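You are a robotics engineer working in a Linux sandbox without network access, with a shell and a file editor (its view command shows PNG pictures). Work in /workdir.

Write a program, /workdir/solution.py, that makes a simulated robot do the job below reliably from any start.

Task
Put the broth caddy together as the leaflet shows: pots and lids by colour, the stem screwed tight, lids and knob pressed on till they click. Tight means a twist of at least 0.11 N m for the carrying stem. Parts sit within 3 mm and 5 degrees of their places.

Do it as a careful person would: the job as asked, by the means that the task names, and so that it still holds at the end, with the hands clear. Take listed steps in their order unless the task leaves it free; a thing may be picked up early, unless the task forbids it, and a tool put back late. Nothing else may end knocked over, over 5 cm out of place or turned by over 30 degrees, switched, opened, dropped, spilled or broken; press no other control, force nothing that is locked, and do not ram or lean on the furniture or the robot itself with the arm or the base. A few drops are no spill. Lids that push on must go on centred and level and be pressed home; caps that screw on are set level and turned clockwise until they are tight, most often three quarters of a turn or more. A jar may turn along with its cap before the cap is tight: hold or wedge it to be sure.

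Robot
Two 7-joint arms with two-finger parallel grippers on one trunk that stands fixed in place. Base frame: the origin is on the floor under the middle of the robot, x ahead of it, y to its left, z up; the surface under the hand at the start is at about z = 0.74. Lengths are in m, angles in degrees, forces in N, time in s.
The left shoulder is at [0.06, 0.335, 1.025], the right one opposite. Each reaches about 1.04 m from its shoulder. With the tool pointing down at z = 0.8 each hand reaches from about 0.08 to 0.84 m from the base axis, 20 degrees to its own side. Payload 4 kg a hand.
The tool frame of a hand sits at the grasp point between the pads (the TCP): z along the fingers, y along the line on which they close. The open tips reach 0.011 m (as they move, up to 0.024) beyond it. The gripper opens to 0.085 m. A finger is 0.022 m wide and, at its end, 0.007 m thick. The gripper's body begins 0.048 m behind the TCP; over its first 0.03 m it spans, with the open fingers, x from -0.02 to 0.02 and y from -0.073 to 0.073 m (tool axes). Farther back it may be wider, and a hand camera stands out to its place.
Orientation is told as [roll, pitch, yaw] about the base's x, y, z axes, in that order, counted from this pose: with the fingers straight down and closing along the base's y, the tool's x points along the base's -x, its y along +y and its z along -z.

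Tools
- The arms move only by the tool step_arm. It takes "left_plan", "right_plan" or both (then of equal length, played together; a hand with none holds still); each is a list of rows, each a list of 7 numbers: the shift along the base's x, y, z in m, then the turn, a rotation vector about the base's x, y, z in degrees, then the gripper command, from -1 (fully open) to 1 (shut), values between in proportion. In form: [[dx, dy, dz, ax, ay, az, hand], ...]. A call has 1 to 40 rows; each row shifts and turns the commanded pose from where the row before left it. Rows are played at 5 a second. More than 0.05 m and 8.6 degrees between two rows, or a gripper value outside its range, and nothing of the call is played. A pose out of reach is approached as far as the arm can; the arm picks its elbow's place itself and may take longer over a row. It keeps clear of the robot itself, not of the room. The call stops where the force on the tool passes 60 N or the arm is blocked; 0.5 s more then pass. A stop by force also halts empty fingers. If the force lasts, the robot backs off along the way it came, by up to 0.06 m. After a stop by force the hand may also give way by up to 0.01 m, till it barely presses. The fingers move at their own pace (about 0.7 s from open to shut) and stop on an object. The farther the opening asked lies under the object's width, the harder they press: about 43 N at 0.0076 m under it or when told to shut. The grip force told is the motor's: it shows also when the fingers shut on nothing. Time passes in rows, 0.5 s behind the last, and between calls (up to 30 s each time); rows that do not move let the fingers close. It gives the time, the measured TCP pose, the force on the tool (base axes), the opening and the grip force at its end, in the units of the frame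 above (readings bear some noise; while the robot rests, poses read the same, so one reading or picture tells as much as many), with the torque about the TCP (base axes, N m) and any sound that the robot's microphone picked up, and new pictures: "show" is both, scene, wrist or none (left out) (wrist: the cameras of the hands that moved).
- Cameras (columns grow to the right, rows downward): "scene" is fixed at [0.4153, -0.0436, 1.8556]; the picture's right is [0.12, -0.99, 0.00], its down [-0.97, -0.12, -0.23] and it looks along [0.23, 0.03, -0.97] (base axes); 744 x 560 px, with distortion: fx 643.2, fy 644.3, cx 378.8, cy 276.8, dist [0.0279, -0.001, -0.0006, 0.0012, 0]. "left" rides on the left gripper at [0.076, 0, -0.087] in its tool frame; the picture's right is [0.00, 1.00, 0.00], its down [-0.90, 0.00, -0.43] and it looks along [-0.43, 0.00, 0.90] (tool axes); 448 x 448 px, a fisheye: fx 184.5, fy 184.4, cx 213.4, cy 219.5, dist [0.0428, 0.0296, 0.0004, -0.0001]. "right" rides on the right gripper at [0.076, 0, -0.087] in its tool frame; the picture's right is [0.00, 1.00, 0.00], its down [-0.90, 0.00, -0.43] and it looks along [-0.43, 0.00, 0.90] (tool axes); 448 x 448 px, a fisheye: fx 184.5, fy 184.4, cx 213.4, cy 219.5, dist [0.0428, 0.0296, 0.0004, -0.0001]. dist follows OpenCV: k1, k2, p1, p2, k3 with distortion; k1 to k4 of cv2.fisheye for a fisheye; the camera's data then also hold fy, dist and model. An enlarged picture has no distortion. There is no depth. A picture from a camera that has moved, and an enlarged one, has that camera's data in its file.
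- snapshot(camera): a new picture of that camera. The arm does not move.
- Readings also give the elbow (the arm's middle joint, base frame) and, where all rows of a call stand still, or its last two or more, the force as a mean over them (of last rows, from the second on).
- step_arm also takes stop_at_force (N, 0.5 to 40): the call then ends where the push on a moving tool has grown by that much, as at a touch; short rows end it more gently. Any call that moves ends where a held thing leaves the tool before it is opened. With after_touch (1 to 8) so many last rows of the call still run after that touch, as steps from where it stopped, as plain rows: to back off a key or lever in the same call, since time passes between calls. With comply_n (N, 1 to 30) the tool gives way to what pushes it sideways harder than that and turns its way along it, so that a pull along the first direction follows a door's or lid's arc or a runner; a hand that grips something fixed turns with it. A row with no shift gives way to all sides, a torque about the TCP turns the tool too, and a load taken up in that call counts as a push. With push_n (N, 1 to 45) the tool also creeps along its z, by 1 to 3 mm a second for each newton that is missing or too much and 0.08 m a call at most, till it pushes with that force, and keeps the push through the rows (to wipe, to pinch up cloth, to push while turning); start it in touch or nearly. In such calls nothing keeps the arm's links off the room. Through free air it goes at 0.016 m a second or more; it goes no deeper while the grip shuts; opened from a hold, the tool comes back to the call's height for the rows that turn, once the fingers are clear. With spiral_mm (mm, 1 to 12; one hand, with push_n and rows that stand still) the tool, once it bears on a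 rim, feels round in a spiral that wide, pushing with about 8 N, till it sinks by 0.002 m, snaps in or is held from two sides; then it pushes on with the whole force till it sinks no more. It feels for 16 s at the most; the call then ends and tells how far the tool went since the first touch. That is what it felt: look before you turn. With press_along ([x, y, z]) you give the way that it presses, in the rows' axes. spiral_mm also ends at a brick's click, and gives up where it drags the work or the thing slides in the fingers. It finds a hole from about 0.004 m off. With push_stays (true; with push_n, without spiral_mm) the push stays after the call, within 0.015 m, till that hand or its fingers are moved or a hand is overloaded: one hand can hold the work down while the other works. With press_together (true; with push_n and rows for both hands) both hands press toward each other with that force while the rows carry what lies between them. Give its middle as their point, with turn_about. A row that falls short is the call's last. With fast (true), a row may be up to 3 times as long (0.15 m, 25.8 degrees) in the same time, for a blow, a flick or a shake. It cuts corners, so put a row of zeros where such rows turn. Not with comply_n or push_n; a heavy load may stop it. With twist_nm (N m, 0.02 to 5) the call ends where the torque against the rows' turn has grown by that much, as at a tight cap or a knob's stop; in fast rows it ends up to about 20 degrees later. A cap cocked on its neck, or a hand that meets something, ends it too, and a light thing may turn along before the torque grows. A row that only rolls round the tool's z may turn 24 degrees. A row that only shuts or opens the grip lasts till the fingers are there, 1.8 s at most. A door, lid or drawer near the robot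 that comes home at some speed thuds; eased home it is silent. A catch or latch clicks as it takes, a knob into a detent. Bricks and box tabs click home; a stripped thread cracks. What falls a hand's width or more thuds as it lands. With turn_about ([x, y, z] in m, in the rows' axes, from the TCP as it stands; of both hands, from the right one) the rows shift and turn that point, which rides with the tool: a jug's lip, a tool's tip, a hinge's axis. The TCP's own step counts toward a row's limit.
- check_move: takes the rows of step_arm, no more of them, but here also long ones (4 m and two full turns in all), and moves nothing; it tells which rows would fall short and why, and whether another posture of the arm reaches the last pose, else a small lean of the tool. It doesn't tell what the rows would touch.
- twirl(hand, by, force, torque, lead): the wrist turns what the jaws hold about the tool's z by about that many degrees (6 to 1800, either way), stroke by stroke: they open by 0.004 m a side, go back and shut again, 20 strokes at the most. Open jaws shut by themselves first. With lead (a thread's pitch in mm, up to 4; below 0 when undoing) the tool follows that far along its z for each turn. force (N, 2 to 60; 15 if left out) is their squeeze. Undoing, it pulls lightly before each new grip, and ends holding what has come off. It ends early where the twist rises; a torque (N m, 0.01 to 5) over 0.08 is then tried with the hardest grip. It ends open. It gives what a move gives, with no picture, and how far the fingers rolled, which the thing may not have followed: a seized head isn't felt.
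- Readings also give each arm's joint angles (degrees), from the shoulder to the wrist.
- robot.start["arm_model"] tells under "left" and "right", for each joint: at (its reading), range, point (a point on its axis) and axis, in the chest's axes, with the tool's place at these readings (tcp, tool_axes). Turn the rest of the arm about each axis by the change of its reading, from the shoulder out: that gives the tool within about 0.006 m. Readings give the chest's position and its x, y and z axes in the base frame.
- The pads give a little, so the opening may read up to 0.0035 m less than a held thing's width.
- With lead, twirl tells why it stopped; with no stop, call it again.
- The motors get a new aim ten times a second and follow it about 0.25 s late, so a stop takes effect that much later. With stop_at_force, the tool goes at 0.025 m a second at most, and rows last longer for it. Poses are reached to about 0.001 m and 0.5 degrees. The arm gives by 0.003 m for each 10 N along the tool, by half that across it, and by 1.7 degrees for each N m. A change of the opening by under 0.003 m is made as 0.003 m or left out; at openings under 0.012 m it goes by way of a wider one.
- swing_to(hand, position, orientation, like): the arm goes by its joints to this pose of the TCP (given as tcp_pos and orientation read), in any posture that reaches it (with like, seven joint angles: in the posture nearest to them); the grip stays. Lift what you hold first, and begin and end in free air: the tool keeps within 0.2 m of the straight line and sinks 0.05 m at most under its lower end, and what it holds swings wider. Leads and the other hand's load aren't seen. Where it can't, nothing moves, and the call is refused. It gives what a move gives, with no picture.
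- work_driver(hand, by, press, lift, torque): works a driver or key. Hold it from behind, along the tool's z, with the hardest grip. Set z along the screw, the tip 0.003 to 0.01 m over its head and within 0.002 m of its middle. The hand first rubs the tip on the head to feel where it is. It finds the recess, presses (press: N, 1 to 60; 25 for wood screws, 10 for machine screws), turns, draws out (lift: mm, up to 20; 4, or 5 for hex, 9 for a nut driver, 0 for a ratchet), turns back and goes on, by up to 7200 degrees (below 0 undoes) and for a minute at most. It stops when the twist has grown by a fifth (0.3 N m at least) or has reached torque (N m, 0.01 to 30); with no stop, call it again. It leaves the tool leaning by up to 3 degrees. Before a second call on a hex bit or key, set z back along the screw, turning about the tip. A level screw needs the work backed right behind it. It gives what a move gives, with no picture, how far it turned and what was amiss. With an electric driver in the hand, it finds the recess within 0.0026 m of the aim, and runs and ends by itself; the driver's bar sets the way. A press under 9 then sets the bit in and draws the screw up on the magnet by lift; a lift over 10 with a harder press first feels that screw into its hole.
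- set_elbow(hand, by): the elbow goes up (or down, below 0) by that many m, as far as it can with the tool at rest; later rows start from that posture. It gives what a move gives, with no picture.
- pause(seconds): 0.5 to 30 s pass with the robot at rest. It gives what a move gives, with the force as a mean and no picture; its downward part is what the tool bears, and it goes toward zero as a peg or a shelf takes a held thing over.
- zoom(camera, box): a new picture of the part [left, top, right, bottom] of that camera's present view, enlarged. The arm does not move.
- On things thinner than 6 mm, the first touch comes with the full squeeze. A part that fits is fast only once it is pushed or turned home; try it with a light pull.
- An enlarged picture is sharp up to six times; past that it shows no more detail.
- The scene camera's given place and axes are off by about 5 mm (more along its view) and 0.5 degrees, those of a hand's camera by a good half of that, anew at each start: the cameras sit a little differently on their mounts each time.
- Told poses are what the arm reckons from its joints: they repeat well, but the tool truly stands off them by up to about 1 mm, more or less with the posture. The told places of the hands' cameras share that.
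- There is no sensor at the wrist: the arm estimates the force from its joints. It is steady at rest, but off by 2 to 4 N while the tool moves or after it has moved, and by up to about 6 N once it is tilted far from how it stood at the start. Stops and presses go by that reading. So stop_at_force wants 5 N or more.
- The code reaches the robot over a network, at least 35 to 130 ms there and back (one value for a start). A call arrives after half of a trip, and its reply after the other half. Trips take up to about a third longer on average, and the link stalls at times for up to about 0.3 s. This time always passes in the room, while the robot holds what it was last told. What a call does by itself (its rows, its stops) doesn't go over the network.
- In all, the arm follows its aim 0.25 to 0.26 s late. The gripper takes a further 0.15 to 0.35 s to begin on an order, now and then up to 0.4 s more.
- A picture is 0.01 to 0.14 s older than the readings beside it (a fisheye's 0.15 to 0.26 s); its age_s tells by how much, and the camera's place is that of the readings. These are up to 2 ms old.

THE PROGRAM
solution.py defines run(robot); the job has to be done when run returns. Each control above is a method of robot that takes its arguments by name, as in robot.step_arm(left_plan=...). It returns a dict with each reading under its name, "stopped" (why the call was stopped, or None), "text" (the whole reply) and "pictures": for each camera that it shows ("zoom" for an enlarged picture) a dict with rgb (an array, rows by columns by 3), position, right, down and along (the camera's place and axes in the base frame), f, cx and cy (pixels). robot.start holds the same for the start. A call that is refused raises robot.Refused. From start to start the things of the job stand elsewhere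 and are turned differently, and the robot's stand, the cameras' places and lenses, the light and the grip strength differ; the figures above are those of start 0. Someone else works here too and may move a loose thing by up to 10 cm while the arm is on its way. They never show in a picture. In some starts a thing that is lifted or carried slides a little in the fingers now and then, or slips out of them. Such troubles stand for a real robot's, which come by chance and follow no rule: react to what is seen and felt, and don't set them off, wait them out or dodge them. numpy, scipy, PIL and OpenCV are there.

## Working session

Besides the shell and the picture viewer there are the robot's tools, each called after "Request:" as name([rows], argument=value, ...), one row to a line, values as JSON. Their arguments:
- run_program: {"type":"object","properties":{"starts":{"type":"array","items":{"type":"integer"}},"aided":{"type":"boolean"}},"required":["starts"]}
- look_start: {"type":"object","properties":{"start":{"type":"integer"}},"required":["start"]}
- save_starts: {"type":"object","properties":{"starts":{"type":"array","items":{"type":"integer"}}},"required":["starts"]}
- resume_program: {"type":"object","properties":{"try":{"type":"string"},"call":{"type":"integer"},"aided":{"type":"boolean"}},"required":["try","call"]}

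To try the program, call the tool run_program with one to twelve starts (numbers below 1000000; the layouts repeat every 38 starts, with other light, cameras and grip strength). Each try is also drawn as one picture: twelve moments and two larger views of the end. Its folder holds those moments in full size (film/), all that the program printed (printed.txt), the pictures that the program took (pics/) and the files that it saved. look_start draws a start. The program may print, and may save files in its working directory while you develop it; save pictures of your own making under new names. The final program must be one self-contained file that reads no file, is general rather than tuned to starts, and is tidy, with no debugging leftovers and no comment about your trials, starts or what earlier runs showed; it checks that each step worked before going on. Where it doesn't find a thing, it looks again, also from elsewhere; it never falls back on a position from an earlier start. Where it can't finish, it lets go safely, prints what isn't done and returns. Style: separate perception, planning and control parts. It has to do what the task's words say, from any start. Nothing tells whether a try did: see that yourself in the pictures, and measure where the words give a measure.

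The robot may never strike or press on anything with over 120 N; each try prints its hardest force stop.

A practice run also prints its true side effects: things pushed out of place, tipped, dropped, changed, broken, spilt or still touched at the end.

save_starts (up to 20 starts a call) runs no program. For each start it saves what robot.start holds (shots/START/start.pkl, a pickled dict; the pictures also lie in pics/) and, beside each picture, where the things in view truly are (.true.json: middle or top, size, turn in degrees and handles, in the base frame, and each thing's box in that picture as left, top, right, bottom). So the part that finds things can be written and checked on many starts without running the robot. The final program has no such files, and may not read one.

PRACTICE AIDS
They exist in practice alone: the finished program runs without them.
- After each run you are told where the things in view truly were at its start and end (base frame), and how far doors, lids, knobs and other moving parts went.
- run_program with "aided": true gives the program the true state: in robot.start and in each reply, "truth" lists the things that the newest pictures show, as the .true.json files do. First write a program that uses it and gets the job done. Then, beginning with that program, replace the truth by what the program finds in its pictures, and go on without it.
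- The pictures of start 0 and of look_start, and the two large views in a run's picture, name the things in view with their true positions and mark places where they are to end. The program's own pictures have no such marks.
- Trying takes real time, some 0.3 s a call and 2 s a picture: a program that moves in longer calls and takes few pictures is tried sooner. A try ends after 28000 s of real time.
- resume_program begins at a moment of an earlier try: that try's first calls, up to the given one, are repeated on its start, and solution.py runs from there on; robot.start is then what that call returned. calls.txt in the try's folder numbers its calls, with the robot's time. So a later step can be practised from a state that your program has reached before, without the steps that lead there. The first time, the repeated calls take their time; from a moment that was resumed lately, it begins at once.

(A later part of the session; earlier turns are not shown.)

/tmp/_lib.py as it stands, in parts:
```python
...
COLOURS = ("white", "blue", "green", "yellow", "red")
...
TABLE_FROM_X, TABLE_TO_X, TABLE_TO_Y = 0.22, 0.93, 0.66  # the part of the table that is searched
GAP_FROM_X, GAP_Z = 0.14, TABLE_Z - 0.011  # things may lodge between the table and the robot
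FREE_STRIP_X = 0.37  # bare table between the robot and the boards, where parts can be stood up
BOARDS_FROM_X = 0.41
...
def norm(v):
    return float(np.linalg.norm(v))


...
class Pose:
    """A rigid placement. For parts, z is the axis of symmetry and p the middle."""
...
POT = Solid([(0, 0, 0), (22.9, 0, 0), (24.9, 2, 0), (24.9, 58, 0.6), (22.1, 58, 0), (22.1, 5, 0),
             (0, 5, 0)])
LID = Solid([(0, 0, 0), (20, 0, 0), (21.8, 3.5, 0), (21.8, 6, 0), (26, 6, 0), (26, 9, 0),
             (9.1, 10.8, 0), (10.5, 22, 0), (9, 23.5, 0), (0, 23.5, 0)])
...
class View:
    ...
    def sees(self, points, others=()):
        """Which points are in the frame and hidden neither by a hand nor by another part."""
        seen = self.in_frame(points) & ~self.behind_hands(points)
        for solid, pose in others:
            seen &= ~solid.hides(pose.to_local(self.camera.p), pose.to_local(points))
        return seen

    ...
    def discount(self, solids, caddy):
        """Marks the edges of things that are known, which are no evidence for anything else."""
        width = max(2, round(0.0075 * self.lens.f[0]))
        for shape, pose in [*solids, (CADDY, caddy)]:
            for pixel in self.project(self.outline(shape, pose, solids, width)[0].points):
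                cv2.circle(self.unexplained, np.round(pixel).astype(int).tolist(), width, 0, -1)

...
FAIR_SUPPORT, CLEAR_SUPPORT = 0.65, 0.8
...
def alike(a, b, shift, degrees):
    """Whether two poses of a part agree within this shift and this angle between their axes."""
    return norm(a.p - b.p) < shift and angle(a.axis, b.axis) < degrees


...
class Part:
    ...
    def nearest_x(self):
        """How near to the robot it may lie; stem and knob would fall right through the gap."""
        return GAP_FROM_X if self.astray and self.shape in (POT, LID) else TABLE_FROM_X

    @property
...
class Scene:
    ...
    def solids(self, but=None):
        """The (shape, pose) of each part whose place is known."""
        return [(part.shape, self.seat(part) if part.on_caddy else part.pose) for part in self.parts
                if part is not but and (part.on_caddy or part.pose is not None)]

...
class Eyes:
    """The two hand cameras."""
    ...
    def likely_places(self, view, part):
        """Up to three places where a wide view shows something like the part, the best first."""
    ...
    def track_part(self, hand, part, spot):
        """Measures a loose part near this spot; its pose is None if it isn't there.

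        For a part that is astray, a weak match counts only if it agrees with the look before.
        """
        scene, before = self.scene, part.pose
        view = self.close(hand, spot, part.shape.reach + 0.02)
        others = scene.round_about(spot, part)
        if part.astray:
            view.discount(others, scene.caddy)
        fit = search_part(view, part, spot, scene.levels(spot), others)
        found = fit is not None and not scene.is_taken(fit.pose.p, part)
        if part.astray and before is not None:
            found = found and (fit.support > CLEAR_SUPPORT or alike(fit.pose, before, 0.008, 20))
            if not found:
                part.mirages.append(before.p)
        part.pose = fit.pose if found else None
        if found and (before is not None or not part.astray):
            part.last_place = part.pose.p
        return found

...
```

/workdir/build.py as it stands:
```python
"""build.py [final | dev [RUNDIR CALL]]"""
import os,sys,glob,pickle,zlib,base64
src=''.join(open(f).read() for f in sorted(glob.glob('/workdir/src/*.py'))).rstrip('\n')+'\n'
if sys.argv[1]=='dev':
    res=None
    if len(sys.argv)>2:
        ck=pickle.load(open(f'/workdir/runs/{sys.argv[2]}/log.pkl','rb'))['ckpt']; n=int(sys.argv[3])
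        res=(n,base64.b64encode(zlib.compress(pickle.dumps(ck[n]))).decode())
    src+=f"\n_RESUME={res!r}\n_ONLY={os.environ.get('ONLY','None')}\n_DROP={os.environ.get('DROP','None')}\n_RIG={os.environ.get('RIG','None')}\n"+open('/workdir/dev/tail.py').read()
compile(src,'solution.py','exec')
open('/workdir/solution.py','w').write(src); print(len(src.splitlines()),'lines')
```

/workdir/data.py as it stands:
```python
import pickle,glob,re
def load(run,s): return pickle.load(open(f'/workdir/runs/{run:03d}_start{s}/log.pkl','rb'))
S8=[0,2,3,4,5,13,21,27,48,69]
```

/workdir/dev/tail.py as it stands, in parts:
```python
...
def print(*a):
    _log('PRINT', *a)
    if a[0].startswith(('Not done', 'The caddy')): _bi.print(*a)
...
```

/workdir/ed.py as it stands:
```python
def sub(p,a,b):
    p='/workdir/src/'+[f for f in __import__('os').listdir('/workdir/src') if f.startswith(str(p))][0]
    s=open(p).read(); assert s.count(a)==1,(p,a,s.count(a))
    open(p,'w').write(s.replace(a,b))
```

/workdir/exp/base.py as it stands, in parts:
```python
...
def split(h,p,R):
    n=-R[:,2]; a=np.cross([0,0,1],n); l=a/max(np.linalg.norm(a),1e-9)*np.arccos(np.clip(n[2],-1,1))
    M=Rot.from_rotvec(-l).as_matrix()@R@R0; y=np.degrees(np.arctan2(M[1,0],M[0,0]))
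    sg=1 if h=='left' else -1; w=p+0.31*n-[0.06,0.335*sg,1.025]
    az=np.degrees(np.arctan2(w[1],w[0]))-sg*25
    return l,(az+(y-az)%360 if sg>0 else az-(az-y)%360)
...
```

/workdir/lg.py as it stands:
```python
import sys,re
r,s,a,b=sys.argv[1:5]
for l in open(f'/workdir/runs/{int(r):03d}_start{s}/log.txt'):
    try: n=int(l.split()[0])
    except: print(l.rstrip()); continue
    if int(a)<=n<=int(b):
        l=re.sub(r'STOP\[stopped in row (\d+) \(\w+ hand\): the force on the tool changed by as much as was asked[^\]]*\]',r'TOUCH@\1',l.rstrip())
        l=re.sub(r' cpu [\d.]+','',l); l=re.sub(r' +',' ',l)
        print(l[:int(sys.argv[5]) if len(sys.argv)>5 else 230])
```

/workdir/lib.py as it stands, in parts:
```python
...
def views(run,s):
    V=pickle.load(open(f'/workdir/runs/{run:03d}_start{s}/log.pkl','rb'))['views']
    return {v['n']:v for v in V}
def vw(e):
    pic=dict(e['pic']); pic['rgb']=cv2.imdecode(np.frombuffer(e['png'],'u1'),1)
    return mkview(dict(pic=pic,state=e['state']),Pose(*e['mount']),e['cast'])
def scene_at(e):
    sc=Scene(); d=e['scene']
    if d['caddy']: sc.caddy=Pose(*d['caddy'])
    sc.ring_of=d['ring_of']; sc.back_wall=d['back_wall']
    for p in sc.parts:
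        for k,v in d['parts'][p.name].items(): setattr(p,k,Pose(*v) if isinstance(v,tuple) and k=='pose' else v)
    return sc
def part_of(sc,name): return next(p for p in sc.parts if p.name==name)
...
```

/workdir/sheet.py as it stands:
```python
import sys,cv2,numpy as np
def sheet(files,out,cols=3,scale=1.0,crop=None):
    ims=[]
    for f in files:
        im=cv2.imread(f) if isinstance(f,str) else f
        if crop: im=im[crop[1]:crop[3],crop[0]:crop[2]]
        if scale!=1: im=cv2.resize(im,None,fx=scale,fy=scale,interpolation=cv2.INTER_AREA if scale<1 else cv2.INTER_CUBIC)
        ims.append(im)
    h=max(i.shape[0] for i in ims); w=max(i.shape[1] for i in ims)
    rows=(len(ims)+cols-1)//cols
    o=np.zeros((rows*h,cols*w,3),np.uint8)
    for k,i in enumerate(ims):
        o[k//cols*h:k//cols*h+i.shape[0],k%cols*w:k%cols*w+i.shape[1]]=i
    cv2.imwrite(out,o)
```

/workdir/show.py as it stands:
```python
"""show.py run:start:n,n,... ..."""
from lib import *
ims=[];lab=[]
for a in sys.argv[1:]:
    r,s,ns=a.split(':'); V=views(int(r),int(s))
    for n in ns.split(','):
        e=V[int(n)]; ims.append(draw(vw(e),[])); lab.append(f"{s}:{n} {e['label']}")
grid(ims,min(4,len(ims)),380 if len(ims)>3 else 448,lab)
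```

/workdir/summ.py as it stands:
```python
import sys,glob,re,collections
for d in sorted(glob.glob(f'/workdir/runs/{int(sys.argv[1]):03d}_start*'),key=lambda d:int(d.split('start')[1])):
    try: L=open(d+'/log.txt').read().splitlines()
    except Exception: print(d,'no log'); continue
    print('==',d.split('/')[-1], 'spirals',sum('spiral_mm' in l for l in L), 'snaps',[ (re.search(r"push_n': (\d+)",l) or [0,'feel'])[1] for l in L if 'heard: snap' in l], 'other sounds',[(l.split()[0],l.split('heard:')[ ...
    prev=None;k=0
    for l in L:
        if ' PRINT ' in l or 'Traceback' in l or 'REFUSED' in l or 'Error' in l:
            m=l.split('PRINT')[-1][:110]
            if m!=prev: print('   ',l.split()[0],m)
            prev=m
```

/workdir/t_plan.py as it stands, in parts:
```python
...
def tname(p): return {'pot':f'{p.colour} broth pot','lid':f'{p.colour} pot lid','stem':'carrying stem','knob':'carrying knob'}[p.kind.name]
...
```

```bash
cd /workdir && python summ.py 21 | cut -c1-150; for s in 101 105 108 110; do echo == $s; grep "track_part stem\|find_parts miss\|PRINT\|transfer stem" runs/021_start$s/log.txt | cut -c1-170 | head -24; done
```

```text
== 021_start101 spirals 0 snaps [] other sounds []
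    63  stem: it slipped out of the fingers
    116  Not done: white pot, blue pot, green pot, yellow pot, red pot, white lid, blue lid, green lid, yellow lid, re
== 021_start105 spirals 0 snaps [] other sounds []
    41  stem: it is no longer where it was
    134  Not done: white pot, blue pot, green pot, yellow pot, red pot, white lid, blue lid, green lid, yellow lid, re
== 021_start108 spirals 0 snaps [] other sounds []
    86  Not done: white pot, blue pot, green pot, yellow pot, red pot, white lid, blue lid, green lid, yellow lid, re
== 021_start110 spirals 0 snaps [] other sounds []
    96  Not done: white pot, blue pot, green pot, yellow pot, red pot, white lid, blue lid, green lid, yellow lid, re
== 101
  18   23.2  < track_part stem [0.7165 0.0355 0.7641] tilt 90.0@-140 ERR [-1.5  2.5  4.1] truetilt 90 yaw -143.0 sup 0.81 vis 0.75 cpu 0.8
  18   23.2 < find_parts missing [] cpu 13.4
  37   59.4 < find_parts missing ['knob'] cpu 14.9
  40   77.3 < find_parts missing [] cpu 3.4
  40   77.3  < transfer stem left held [0.0004 0.     0.0214] slant 52 pick [0.7076 0.0254 0.7807] lean 38 yaw -142 place [0.3671 0.0635 0.7978] lean 52 yaw 80 goal 0 cos
  43   88.2  < track_part stem [0.7185 0.0339 0.7575] tilt 90.0@-140 ERR [ 0.5  0.9 -2.5] truetilt 90 yaw -143.0 sup 0.88 vis 1.00 cpu 1.0
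  43   88.2  < transfer stem left held [0.0005 0.     0.0212] slant 75 pick [0.7141 0.0299 0.7779] lean 15 yaw -140 place [ 0.3754 -0.0756  0.7723] lean 18 yaw 71 goal 90
  55  112.0  < track_part stem [ 0.3699 -0.0808  0.7525] tilt 90.0@70 ERR [-0.1  0.2 -0.5] truetilt 90 yaw -20.0 sup 0.98 vis 1.00 cpu 0.9
  55  112.0  < transfer stem right held [-0.0134  0.      0.0288] slant 60 pick [ 0.3802 -0.0568  0.7707] lean 30 yaw -109 place [0.3858 0.0709 0.8105] lean 60 yaw -30 go
  58  121.5  < track_part stem [ 0.371  -0.0817  0.7534] tilt 90.0@70 ERR [ 1.  -0.7  0.4] truetilt 90 yaw -20.0 sup 0.89 vis 1.00 cpu 1.0
  58  121.5  < transfer stem right held [-0.0004  0.      0.0215] slant 45 pick [ 0.3761 -0.0672  0.7683] lean 45 yaw -110 place [0.3814 0.0704 0.7999] lean 45 yaw -40 go
  63  135.1 PRINT stem: it slipped out of the fingers
  67  142.6   < track_part stem [ 0.3685 -0.0144  0.7596] tilt 90.0@-87 ERR [0.5 0.6 6.6] truetilt 90 yaw 3.0 sup 0.87 vis 1.00 cpu 2.6
  67  142.6  < find_parts missing [] cpu 18.5
  69  142.6  < transfer stem left held [-0.0134  0.      0.0288] slant 60 pick [ 0.37   -0.0404  0.7779] lean 30 yaw 93 place [ 0.3858 -0.0709  0.8105] lean 60 yaw 30 goa
  71  165.3  < track_part stem [ 0.3678 -0.0158  0.7531] tilt 90.0@-87 ERR [-0.2 -0.8  0.1] truetilt 90 yaw 3.0 sup 0.85 vis 1.00 cpu 3.0
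  71  165.3  < transfer stem left held [-0.0134  0.      0.0288] slant 60 pick [ 0.368  -0.0419  0.7714] lean 30 yaw 94 place [ 0.3858 -0.0709  0.8105] lean 60 yaw 30 goa
  82  187.7  < track_part stem [ 0.3709 -0.0801  0.785 ] tilt 0.0@-62 ERR [0.9 0.9 1. ] truetilt 0 yaw -101.0 sup 0.90 vis 1.00 cpu 0.8
  82  187.7  < transfer stem right held [-0.      0.      0.0176] slant 0 pick [ 0.3709 -0.0801  0.8026] lean 0 yaw -90 place [ 0.5902 -0.1104  0.8281] lean 0 yaw -140 go
  85  196.0  < track_part stem [ 0.3702 -0.0816  0.7854] tilt 0.0@-108 ERR [ 0.2 -0.6  1.4] truetilt 0 yaw -101.0 sup 0.85 vis 1.00 cpu 0.8
  85  196.0  < transfer stem right held [-0.      0.      0.0176] slant 0 pick [ 0.3702 -0.0816  0.803 ] lean 0 yaw -90 place [ 0.5902 -0.1104  0.8281] lean 0 yaw -140 go
 116  361.9 PRINT Not done: white pot, blue pot, green pot, yellow pot, red pot, white lid, blue lid, green lid, yellow lid, red lid, knob
== 105
  18   22.8  < track_part stem [0.2456 0.2115 0.7603] tilt 90.0@90 ERR [-488.4  140.5    0.3] truetilt 90 yaw -10.0 sup 0.69 vis 1.00 cpu 0.8
  18   22.8 < find_parts missing [] cpu 12.8
  36   57.2 < find_parts missing ['knob'] cpu 13.8
  39   73.6 < find_parts missing [] cpu 3.4
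  39   73.6  < transfer stem right held [0.0145 0.     0.0191] slant 90 pick [0.2489 0.197  0.7791] lean 10 yaw -90 place [0.3682 0.0148 0.7711] lean 10 yaw 110 goal 90 c
  41   83.2  < track_part stem None TRUE [0.734, 0.071, 0.76] sup 0.55 vis 1.00 cpu 0.9
  41   83.2 PRINT stem: it is no longer where it was
  45   91.8   < track_part stem None TRUE [0.734, 0.071, 0.76] sup 0.37 vis 0.45 cpu 2.2
  46   91.8   < track_part stem None TRUE [0.734, 0.071, 0.76] sup 0.48 vis 1.00 cpu 2.4
  46   91.8  < find_parts missing ['stem'] cpu 16.5
  49  111.1   < track_part stem None TRUE [0.734, 0.071, 0.76] sup 0.15 vis 1.00 cpu 3.6
  50  111.1   < track_part stem None TRUE [0.734, 0.071, 0.76] sup 0.57 vis 1.00 cpu 2.3
  51  111.1   < track_part stem None TRUE [0.734, 0.071, 0.76] sup 0.11 vis 0.96 cpu 3.4
  51  111.1  < find_parts missing ['stem'] cpu 23.1
  54  137.0   < track_part stem None TRUE [0.734, 0.071, 0.76] sup 0.46 vis 1.00 cpu 2.2
  55  137.0   < track_part stem None TRUE [0.734, 0.071, 0.76] sup 0.30 vis 0.35 cpu 1.8
  56  137.0   < track_part stem None TRUE [0.734, 0.071, 0.76] sup 0.53 vis 1.00 cpu 2.3
  56  137.0  < find_parts missing ['stem'] cpu 16.9
  60  158.6   < track_part stem None TRUE [0.734, 0.071, 0.76] sup 0.15 vis 0.98 cpu 3.2
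  61  158.6   < track_part stem None TRUE [0.734, 0.071, 0.76] sup 0.11 vis 0.95 cpu 3.8
  62  158.6   < track_part stem None TRUE [0.734, 0.071, 0.76] sup 0.54 vis 1.00 cpu 2.3
  62  158.6  < find_parts missing ['stem'] cpu 25.7
  66  189.8   < track_part stem [0.236  0.3664 0.7521] tilt 90.0@-90 ERR [-498.   295.4   -7.9] truetilt 90 yaw -10.0 sup 0.69 vis 1.00 cpu 2.7
  66  189.8  < find_parts missing [] cpu 13.2
== 108
  18   23.4  < track_part stem [0.7004 0.1518 0.7929] tilt 0.0@-52 ERR [ 0.4 -0.2  0.9] truetilt 0 yaw -90.0 sup 0.83 vis 1.00 cpu 0.7
  18   23.4 < find_parts missing [] cpu 13.2
  36   59.7 < find_parts missing ['knob'] cpu 14.2
  39   76.9 < find_parts missing [] cpu 3.2
  39   76.9  < transfer stem left held [-0.      0.      0.0176] slant 0 pick [0.7004 0.1518 0.8105] lean 0 yaw 90 place [ 0.37   -0.08    0.8021] lean 0 yaw 110 goal 0 c
  42   86.0  < track_part stem [0.7005 0.1513 0.7933] tilt 0.0@147 ERR [ 0.5 -0.7  1.3] truetilt 0 yaw -90.0 sup 0.90 vis 1.00 cpu 0.9
  42   86.0  < transfer stem left held [-0.      0.      0.0176] slant 0 pick [0.7005 0.1513 0.8109] lean 0 yaw 93 place [ 0.37   -0.08    0.8021] lean 0 yaw 110 goal 0 c
  53  105.1  < track_part stem [ 0.37   -0.0805  0.7852] tilt 0.0@166 ERR [ 1.  -0.5  1.2] truetilt 0 yaw -73.0 sup 0.89 vis 1.00 cpu 0.8
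  53  105.1  < transfer stem right held [-0.      0.      0.0176] slant 0 pick [ 0.37   -0.0805  0.8028] lean 0 yaw -90 place [ 0.5694 -0.0547  0.8281] lean 0 yaw -143 go
  56  113.3  < track_part stem [ 0.3705 -0.0801  0.7856] tilt 0.0@-75 ERR [ 1.5 -0.1  1.6] truetilt 0 yaw -73.0 sup 0.88 vis 1.00 cpu 0.9
  56  113.3  < transfer stem right held [-0.      0.      0.0176] slant 0 pick [ 0.3705 -0.0801  0.8032] lean 0 yaw -85 place [ 0.5694 -0.0547  0.8281] lean 0 yaw -143 go
  86  275.0 PRINT Not done: white pot, blue pot, green pot, yellow pot, red pot, white lid, blue lid, green lid, yellow lid, red lid, knob
== 110
  18   23.4  < track_part stem [0.8095 0.1672 0.7602] tilt 90.0@-60 ERR [ 0.5 -0.8  0.2] truetilt 90 yaw -62.0 sup 0.84 vis 1.00 cpu 0.8
  18   23.4 < find_parts missing [] cpu 13.7
  36   60.6 < find_parts missing [] cpu 14.3
  36   60.6  < transfer stem left held [-0.0005  0.      0.019 ] slant 98 pick [0.8061 0.1675 0.779 ] lean 11 yaw 120 place [ 0.3693 -0.0819  0.7712] lean 8 yaw -110 goal
  39   82.8  < track_part stem [0.8092 0.1679 0.76  ] tilt 90.0@-60 ERR [ 0.2 -0.1 -0. ] truetilt 90 yaw -62.0 sup 0.91 vis 1.00 cpu 1.0
  39   82.8  < transfer stem left held [-0.0005  0.      0.021 ] slant 98 pick [0.805  0.1681 0.7806] lean 12 yaw 119 place [ 0.3726 -0.0034  0.7728] lean 12 yaw -111 goa
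  51  105.4  < track_part stem [ 0.3925 -0.0892  0.7526] tilt 90.0@70 ERR [-0.5 -0.2 -0.4] truetilt 90 yaw -20.0 sup 0.94 vis 0.89 cpu 0.9
  51  105.4  < transfer stem right held [-0.011   0.      0.0321] slant 45 pick [ 0.4029 -0.0606  0.7675] lean 45 yaw -111 place [0.3796 0.0686 0.8149] lean 45 yaw -50 go
  54  116.2  < track_part stem [ 0.3941 -0.0872  0.7537] tilt 89.8@70 ERR [1.1 1.8 0.7] truetilt 90 yaw -20.0 sup 0.94 vis 1.00 cpu 0.9
  54  116.2  < transfer stem right held [-0.011   0.      0.0321] slant 45 pick [ 0.4035 -0.0583  0.7687] lean 45 yaw -112 place [0.3796 0.0686 0.8149] lean 45 yaw -50 go
  66  137.8  < track_part stem [0.3697 0.0796 0.7851] tilt 0.0@135 ERR [0.7 0.6 1.1] truetilt 0 yaw 67.0 sup 0.85 vis 1.00 cpu 0.8
  66  137.8  < transfer stem right held [-0.      0.      0.0176] slant 0 pick [0.3697 0.0796 0.8027] lean 0 yaw -50 place [ 0.6389 -0.0124  0.8281] lean 0 yaw -142 goal 
  68  141.6  < track_part stem [0.3691 0.08   0.7868] tilt 0.3@121 ERR [0.1 1.  2.8] truetilt 0 yaw 67.0 sup 0.86 vis 1.00 cpu 0.8
  68  141.6  < transfer stem right held [-0.      0.      0.0176] slant 0 pick [0.3691 0.0801 0.8044] lean 0 yaw -50 place [ 0.6389 -0.0124  0.8281] lean 0 yaw -142 goal 
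  96  307.8 PRINT Not done: white pot, blue pot, green pot, yellow pot, red pot, white lid, blue lid, green lid, yellow lid, red lid, knob
```

```bash
cd /workdir && python lg.py 21 105 66 92 150 | grep -v "^ *[0-9]* [0-9. ]*\.step"; python show.py 21:105:12,18,66,59
```

```text
 66 189.8 < track_part stem [0.236 0.3664 0.7521] tilt 90.0@-90 ERR [-498. 295.4 -7.9] truetilt 90 yaw -10.0 sup 0.69 vis 1.00
 66 189.8 < find_parts missing []
 67 189.8 > approach ['stem']
 67 189.8 < transfer stem left held [-0.0115 0. 0.0299] slant 128 pick [0.2358 0.3938 0.7689] lean 38 yaw -90 place [0.3606 0.0543 0.769 ] lean 38 yaw
 69 210.0 < track_part stem None TRUE [0.734, 0.071, 0.76] sup 0.66 vis 0.84
 69 210.0 ! approach it is no longer where it was
 69 210.0 PRINT stem: it is no longer where it was
 69 210.0 ==== advance stem
 69 210.0 > find_again ['stem']
 70 219.7 > find_parts ['stem']
 72 219.7 < track_part stem [0.7434 0.0703 0.7522] tilt 90.0@-12 ERR [ 9.4 -0.7 -7.8] truetilt 90 yaw -10.0 sup 0.78 vis 0.85
 72 219.7 < find_parts missing []
 73 219.7 > approach ['stem']
 73 219.7 < transfer stem left held [-0.0005 0. 0.019 ] slant 98 pick [0.7412 0.0698 0.7711] lean 8 yaw 167 place [ 0.3693 -0.0819 0.7712] lean 8 yaw 
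 75 241.1 < track_part stem [0.7334 0.0705 0.7597] tilt 90.0@-13 ERR [-0.6 -0.5 -0.3] truetilt 90 yaw -10.0 sup 0.92 vis 1.00
 75 241.1 < transfer stem left held [0.0145 0. 0.0191] slant 90 pick [0.7196 0.0753 0.7788] lean 5 yaw 167 place [ 0.3682 -0.0148 0.7711] lean 10 yaw 
 75 241.1 > pick_up []
 79 252.5 > put_down ['left']
 81 256.3 < measure_load held [0.0148 0. 0.0185] [ 1. -0.0018 -0.0045] -> [ 0.3702 -0.0795 0.8125] tilt 89.5@70 ERR [ 0.2 -0.5 0.5] truetilt 90 yaw -2
 83 261.0 > let_go ['left']
 87 264.5 < track_part stem [ 0.3721 -0.0803 0.7523] tilt 89.6@70 ERR [ 0.1 -0.3 0.3] truetilt 90 yaw -20.0 sup 0.94 vis 1.00
 87 264.5 ==== advance stem
 87 264.5 > approach ['stem']
 87 264.5 < transfer stem right held [-0.011 0. 0.0321] slant 45 pick [ 0.3826 -0.0519 0.7674] lean 45 yaw -110 place [0.3796 0.0686 0.8149] lean 45 y
 90 275.1 < track_part stem [ 0.372 -0.08 0.7523] tilt 89.9@70 ERR [0. 0. 0.3] truetilt 90 yaw -20.0 sup 0.92 vis 1.00
 90 275.1 < transfer stem right held [-0.0134 0. 0.0288] slant 60 pick [ 0.3822 -0.056 0.7706] lean 30 yaw -109 place [0.3858 0.0709 0.8105] lean 60 y
 90 275.1 > pick_up []
```

View /tmp/a.png

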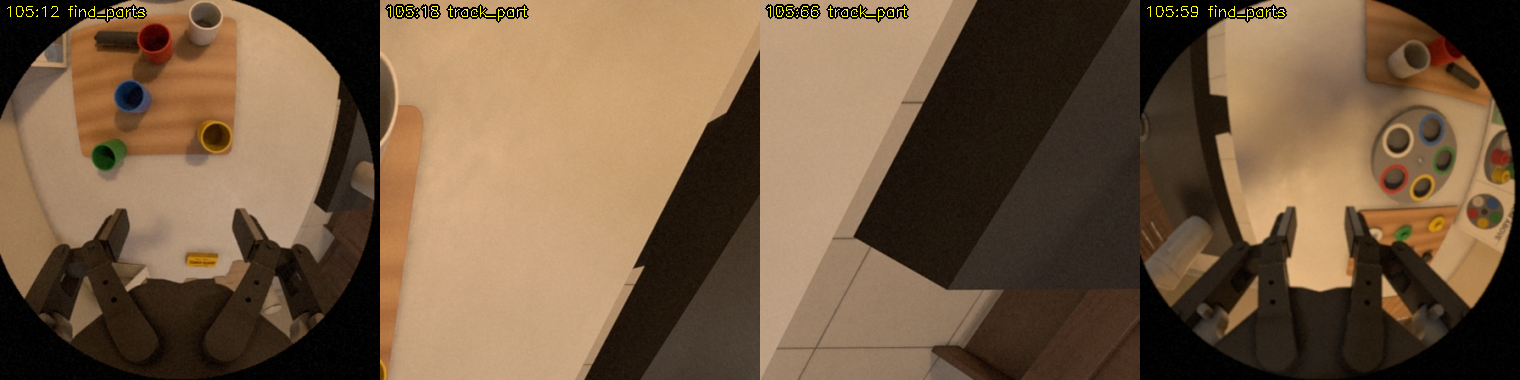

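```bash
cd /workdir && python - <<'E'
from ed import sub
sub('00','''FREE_STRIP_X = 0.37''','''INNER_X = 0.30  # nearer than this, the robot's dark stand shows beside the table's edge
FREE_STRIP_X = 0.37''')
sub(40,'''        return GAP_FROM_X if self.astray and self.shape in (POT, LID) else TABLE_FROM_X
''','''        if not self.astray:
            return INNER_X
        return GAP_FROM_X if self.shape in (POT, LID) else TABLE_FROM_X
''')
sub(40,'''        For a part that is astray, a weak match counts only if it agrees with the look before.
''','''        A weak match doesn't count at the table's edge, nor if a part that is astray looked
        otherwise a moment before.
''')
sub(40,'''        if part.astray and before is not None:
            found = found and (fit.support > CLEAR_SUPPORT or alike(fit.pose, before, 0.008, 20))
            if not found:
                part.mirages.append(before.p)
        part.pose = fit.pose if found else None
        if found and (before is not None or not part.astray):
            part.last_place = part.pose.p
''','''        second_look = part.astray and before is not None
        if found and fit.support < CLEAR_SUPPORT:
            changed = second_look and not alike(fit.pose, before, 0.008, 20)
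            found = fit.pose.p[0] > INNER_X and not changed
        part.pose = fit.pose if found else None
        if found and (second_look or not part.astray):
            part.last_place = part.pose.p
        elif second_look:
            part.mirages.append(before.p)
''')
E
for r in 012 015 016 018 021; do echo $r $(grep -h "< find_parts missing \['" runs/${r}_*/log.txt | awk '$1<60' | sed 's/.*missing //; s/ cpu.*//' | sort | uniq -c); done
cat > t_wide.py <<'E'
"""where the true part ranks among likely_places in saved wide views"""
from lib import *
from t_plan import tname
from multiprocessing import Pool
cv2.setNumThreads(1)
def one(job):
    r,s,n,name=job; e=VV[r,s][n]; v=vw(e); sc=scene_at(e); part=part_of(sc,name); part.pose=None
    c=np.array(e['truth'][tname(part)]['centre'])
    if not part.astray:
        for p in sc.parts:
            t=e['truth'].get(tname(p))
            if p.pose is None and t and p.colour in COLOURS and not p.on_caddy and (p.shape is POT)==(name=='stem'): p.pose=Pose(t['centre'])
    else: v.discount(sc.solids(),sc.caddy)
    ey=Eyes.__new__(Eyes); ey.scene=sc
    P=ey.likely_places(v,part); hit=[i for i,p in enumerate(P) if norm(p-c)<.03]
    return r,s,n,name,part.astray,bool(v.sees(c[None])[0]),round(norm(c[:2]-v.camera.p[:2]),2),hit[0] if hit else None,[np.round(p[:2],2).tolist() for p in P]
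VV={};jobs=[]
for d in sorted(glob.glob(f'/workdir/runs/{sys.argv[1]}_start*')):
    r=int(d.split('/')[-1][:3]); s=int(d.split('start')[1]); V=views(r,s); VV[r,s]={}; seen=set()
    for l in open(d+'/log.txt'):
        if '> find_parts' not in l: continue
        n=int(l.split()[0])+1
        for name in ('stem','knob'):
            if f"'{name}'" in l and n in V and name not in seen and sys.argv[2]=='survey': seen.add(name); jobs.append((r,s,n,name)); VV[r,s][n]=V[n]
if __name__=='__main__':
    res=Pool(2).map(one,jobs,1); print(len(res),'first',sum(a[7]==0 for a in res))
    for a in res:
        if a[7]!=0: print(a)
E
time python t_wide.py "0[12][12568]" survey
```

```text
012 2 ['knob'] 1 ['red lid', 'knob'] 1 ['red lid'] 2 ['white pot']
015 2 ['knob'] 5 ['stem'] 4 ['white pot']
016 2 ['knob'] 6 ['stem']
018 2 ['knob'] 1 ['stem', 'white pot'] 1 ['stem'] 3 ['white pot']
021 3 ['knob'] 3 ['stem']
100 first 82
(11, 0, 30, 'knob', False, False, 0.3, None, [[0.88, -0.16]])
(12, 14, 30, 'knob', False, False, 0.28, None, [[0.83, -0.16]])
(12, 19, 12, 'stem', False, True, 0.17, 1, [[0.85, 0.1], [0.72, 0.1]])
(12, 19, 30, 'knob', False, False, 0.26, None, [[0.83, -0.21]])
(12, 8, 12, 'stem', False, True, 0.11, 1, [[0.9, 0.14], [0.73, 0.17], [0.87, 0.15]])
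(12, 9, 30, 'knob', False, False, 0.29, None, [[0.94, -0.23], [0.86, -0.09]])
(15, 29, 12, 'stem', False, True, 0.19, 1, [[0.79, 0.64], [0.74, 0.07]])
(15, 29, 30, 'knob', False, True, 0.27, None, [[0.94, -0.24]])
(15, 37, 32, 'knob', False, False, 0.28, None, [[0.92, -0.24]])
(15, 5, 38, 'knob', False, False, 0.26, None, [[0.94, -0.24], [0.86, -0.08]])
(16, 29, 30, 'knob', False, True, 0.27, None, [[0.94, -0.24]])
(16, 38, 30, 'knob', False, False, 0.3, None, [[0.88, -0.16]])
(16, 40, 32, 'knob', False, False, 0.26, None, [[0.83, -0.16]])
(18, 2, 41, 'knob', False, False, 0.26, None, [[0.83, -0.16]])
(18, 5, 40, 'knob', False, False, 0.26, None, [[0.94, -0.24], [0.86, -0.08]])
(21, 101, 30, 'knob', False, True, 0.22, None, [[0.83, -0.22], [0.81, -0.08]])
(21, 105, 30, 'knob', False, True, 0.27, None, [[0.92, -0.24]])
(21, 108, 30, 'knob', False, True, 0.27, None, [[0.83, -0.16]])
real	1m36.092s
user	3m2.907s
sys	0m3.470s
```

```bash
cd /workdir && python build.py dev
```

```text
2259 lines
```

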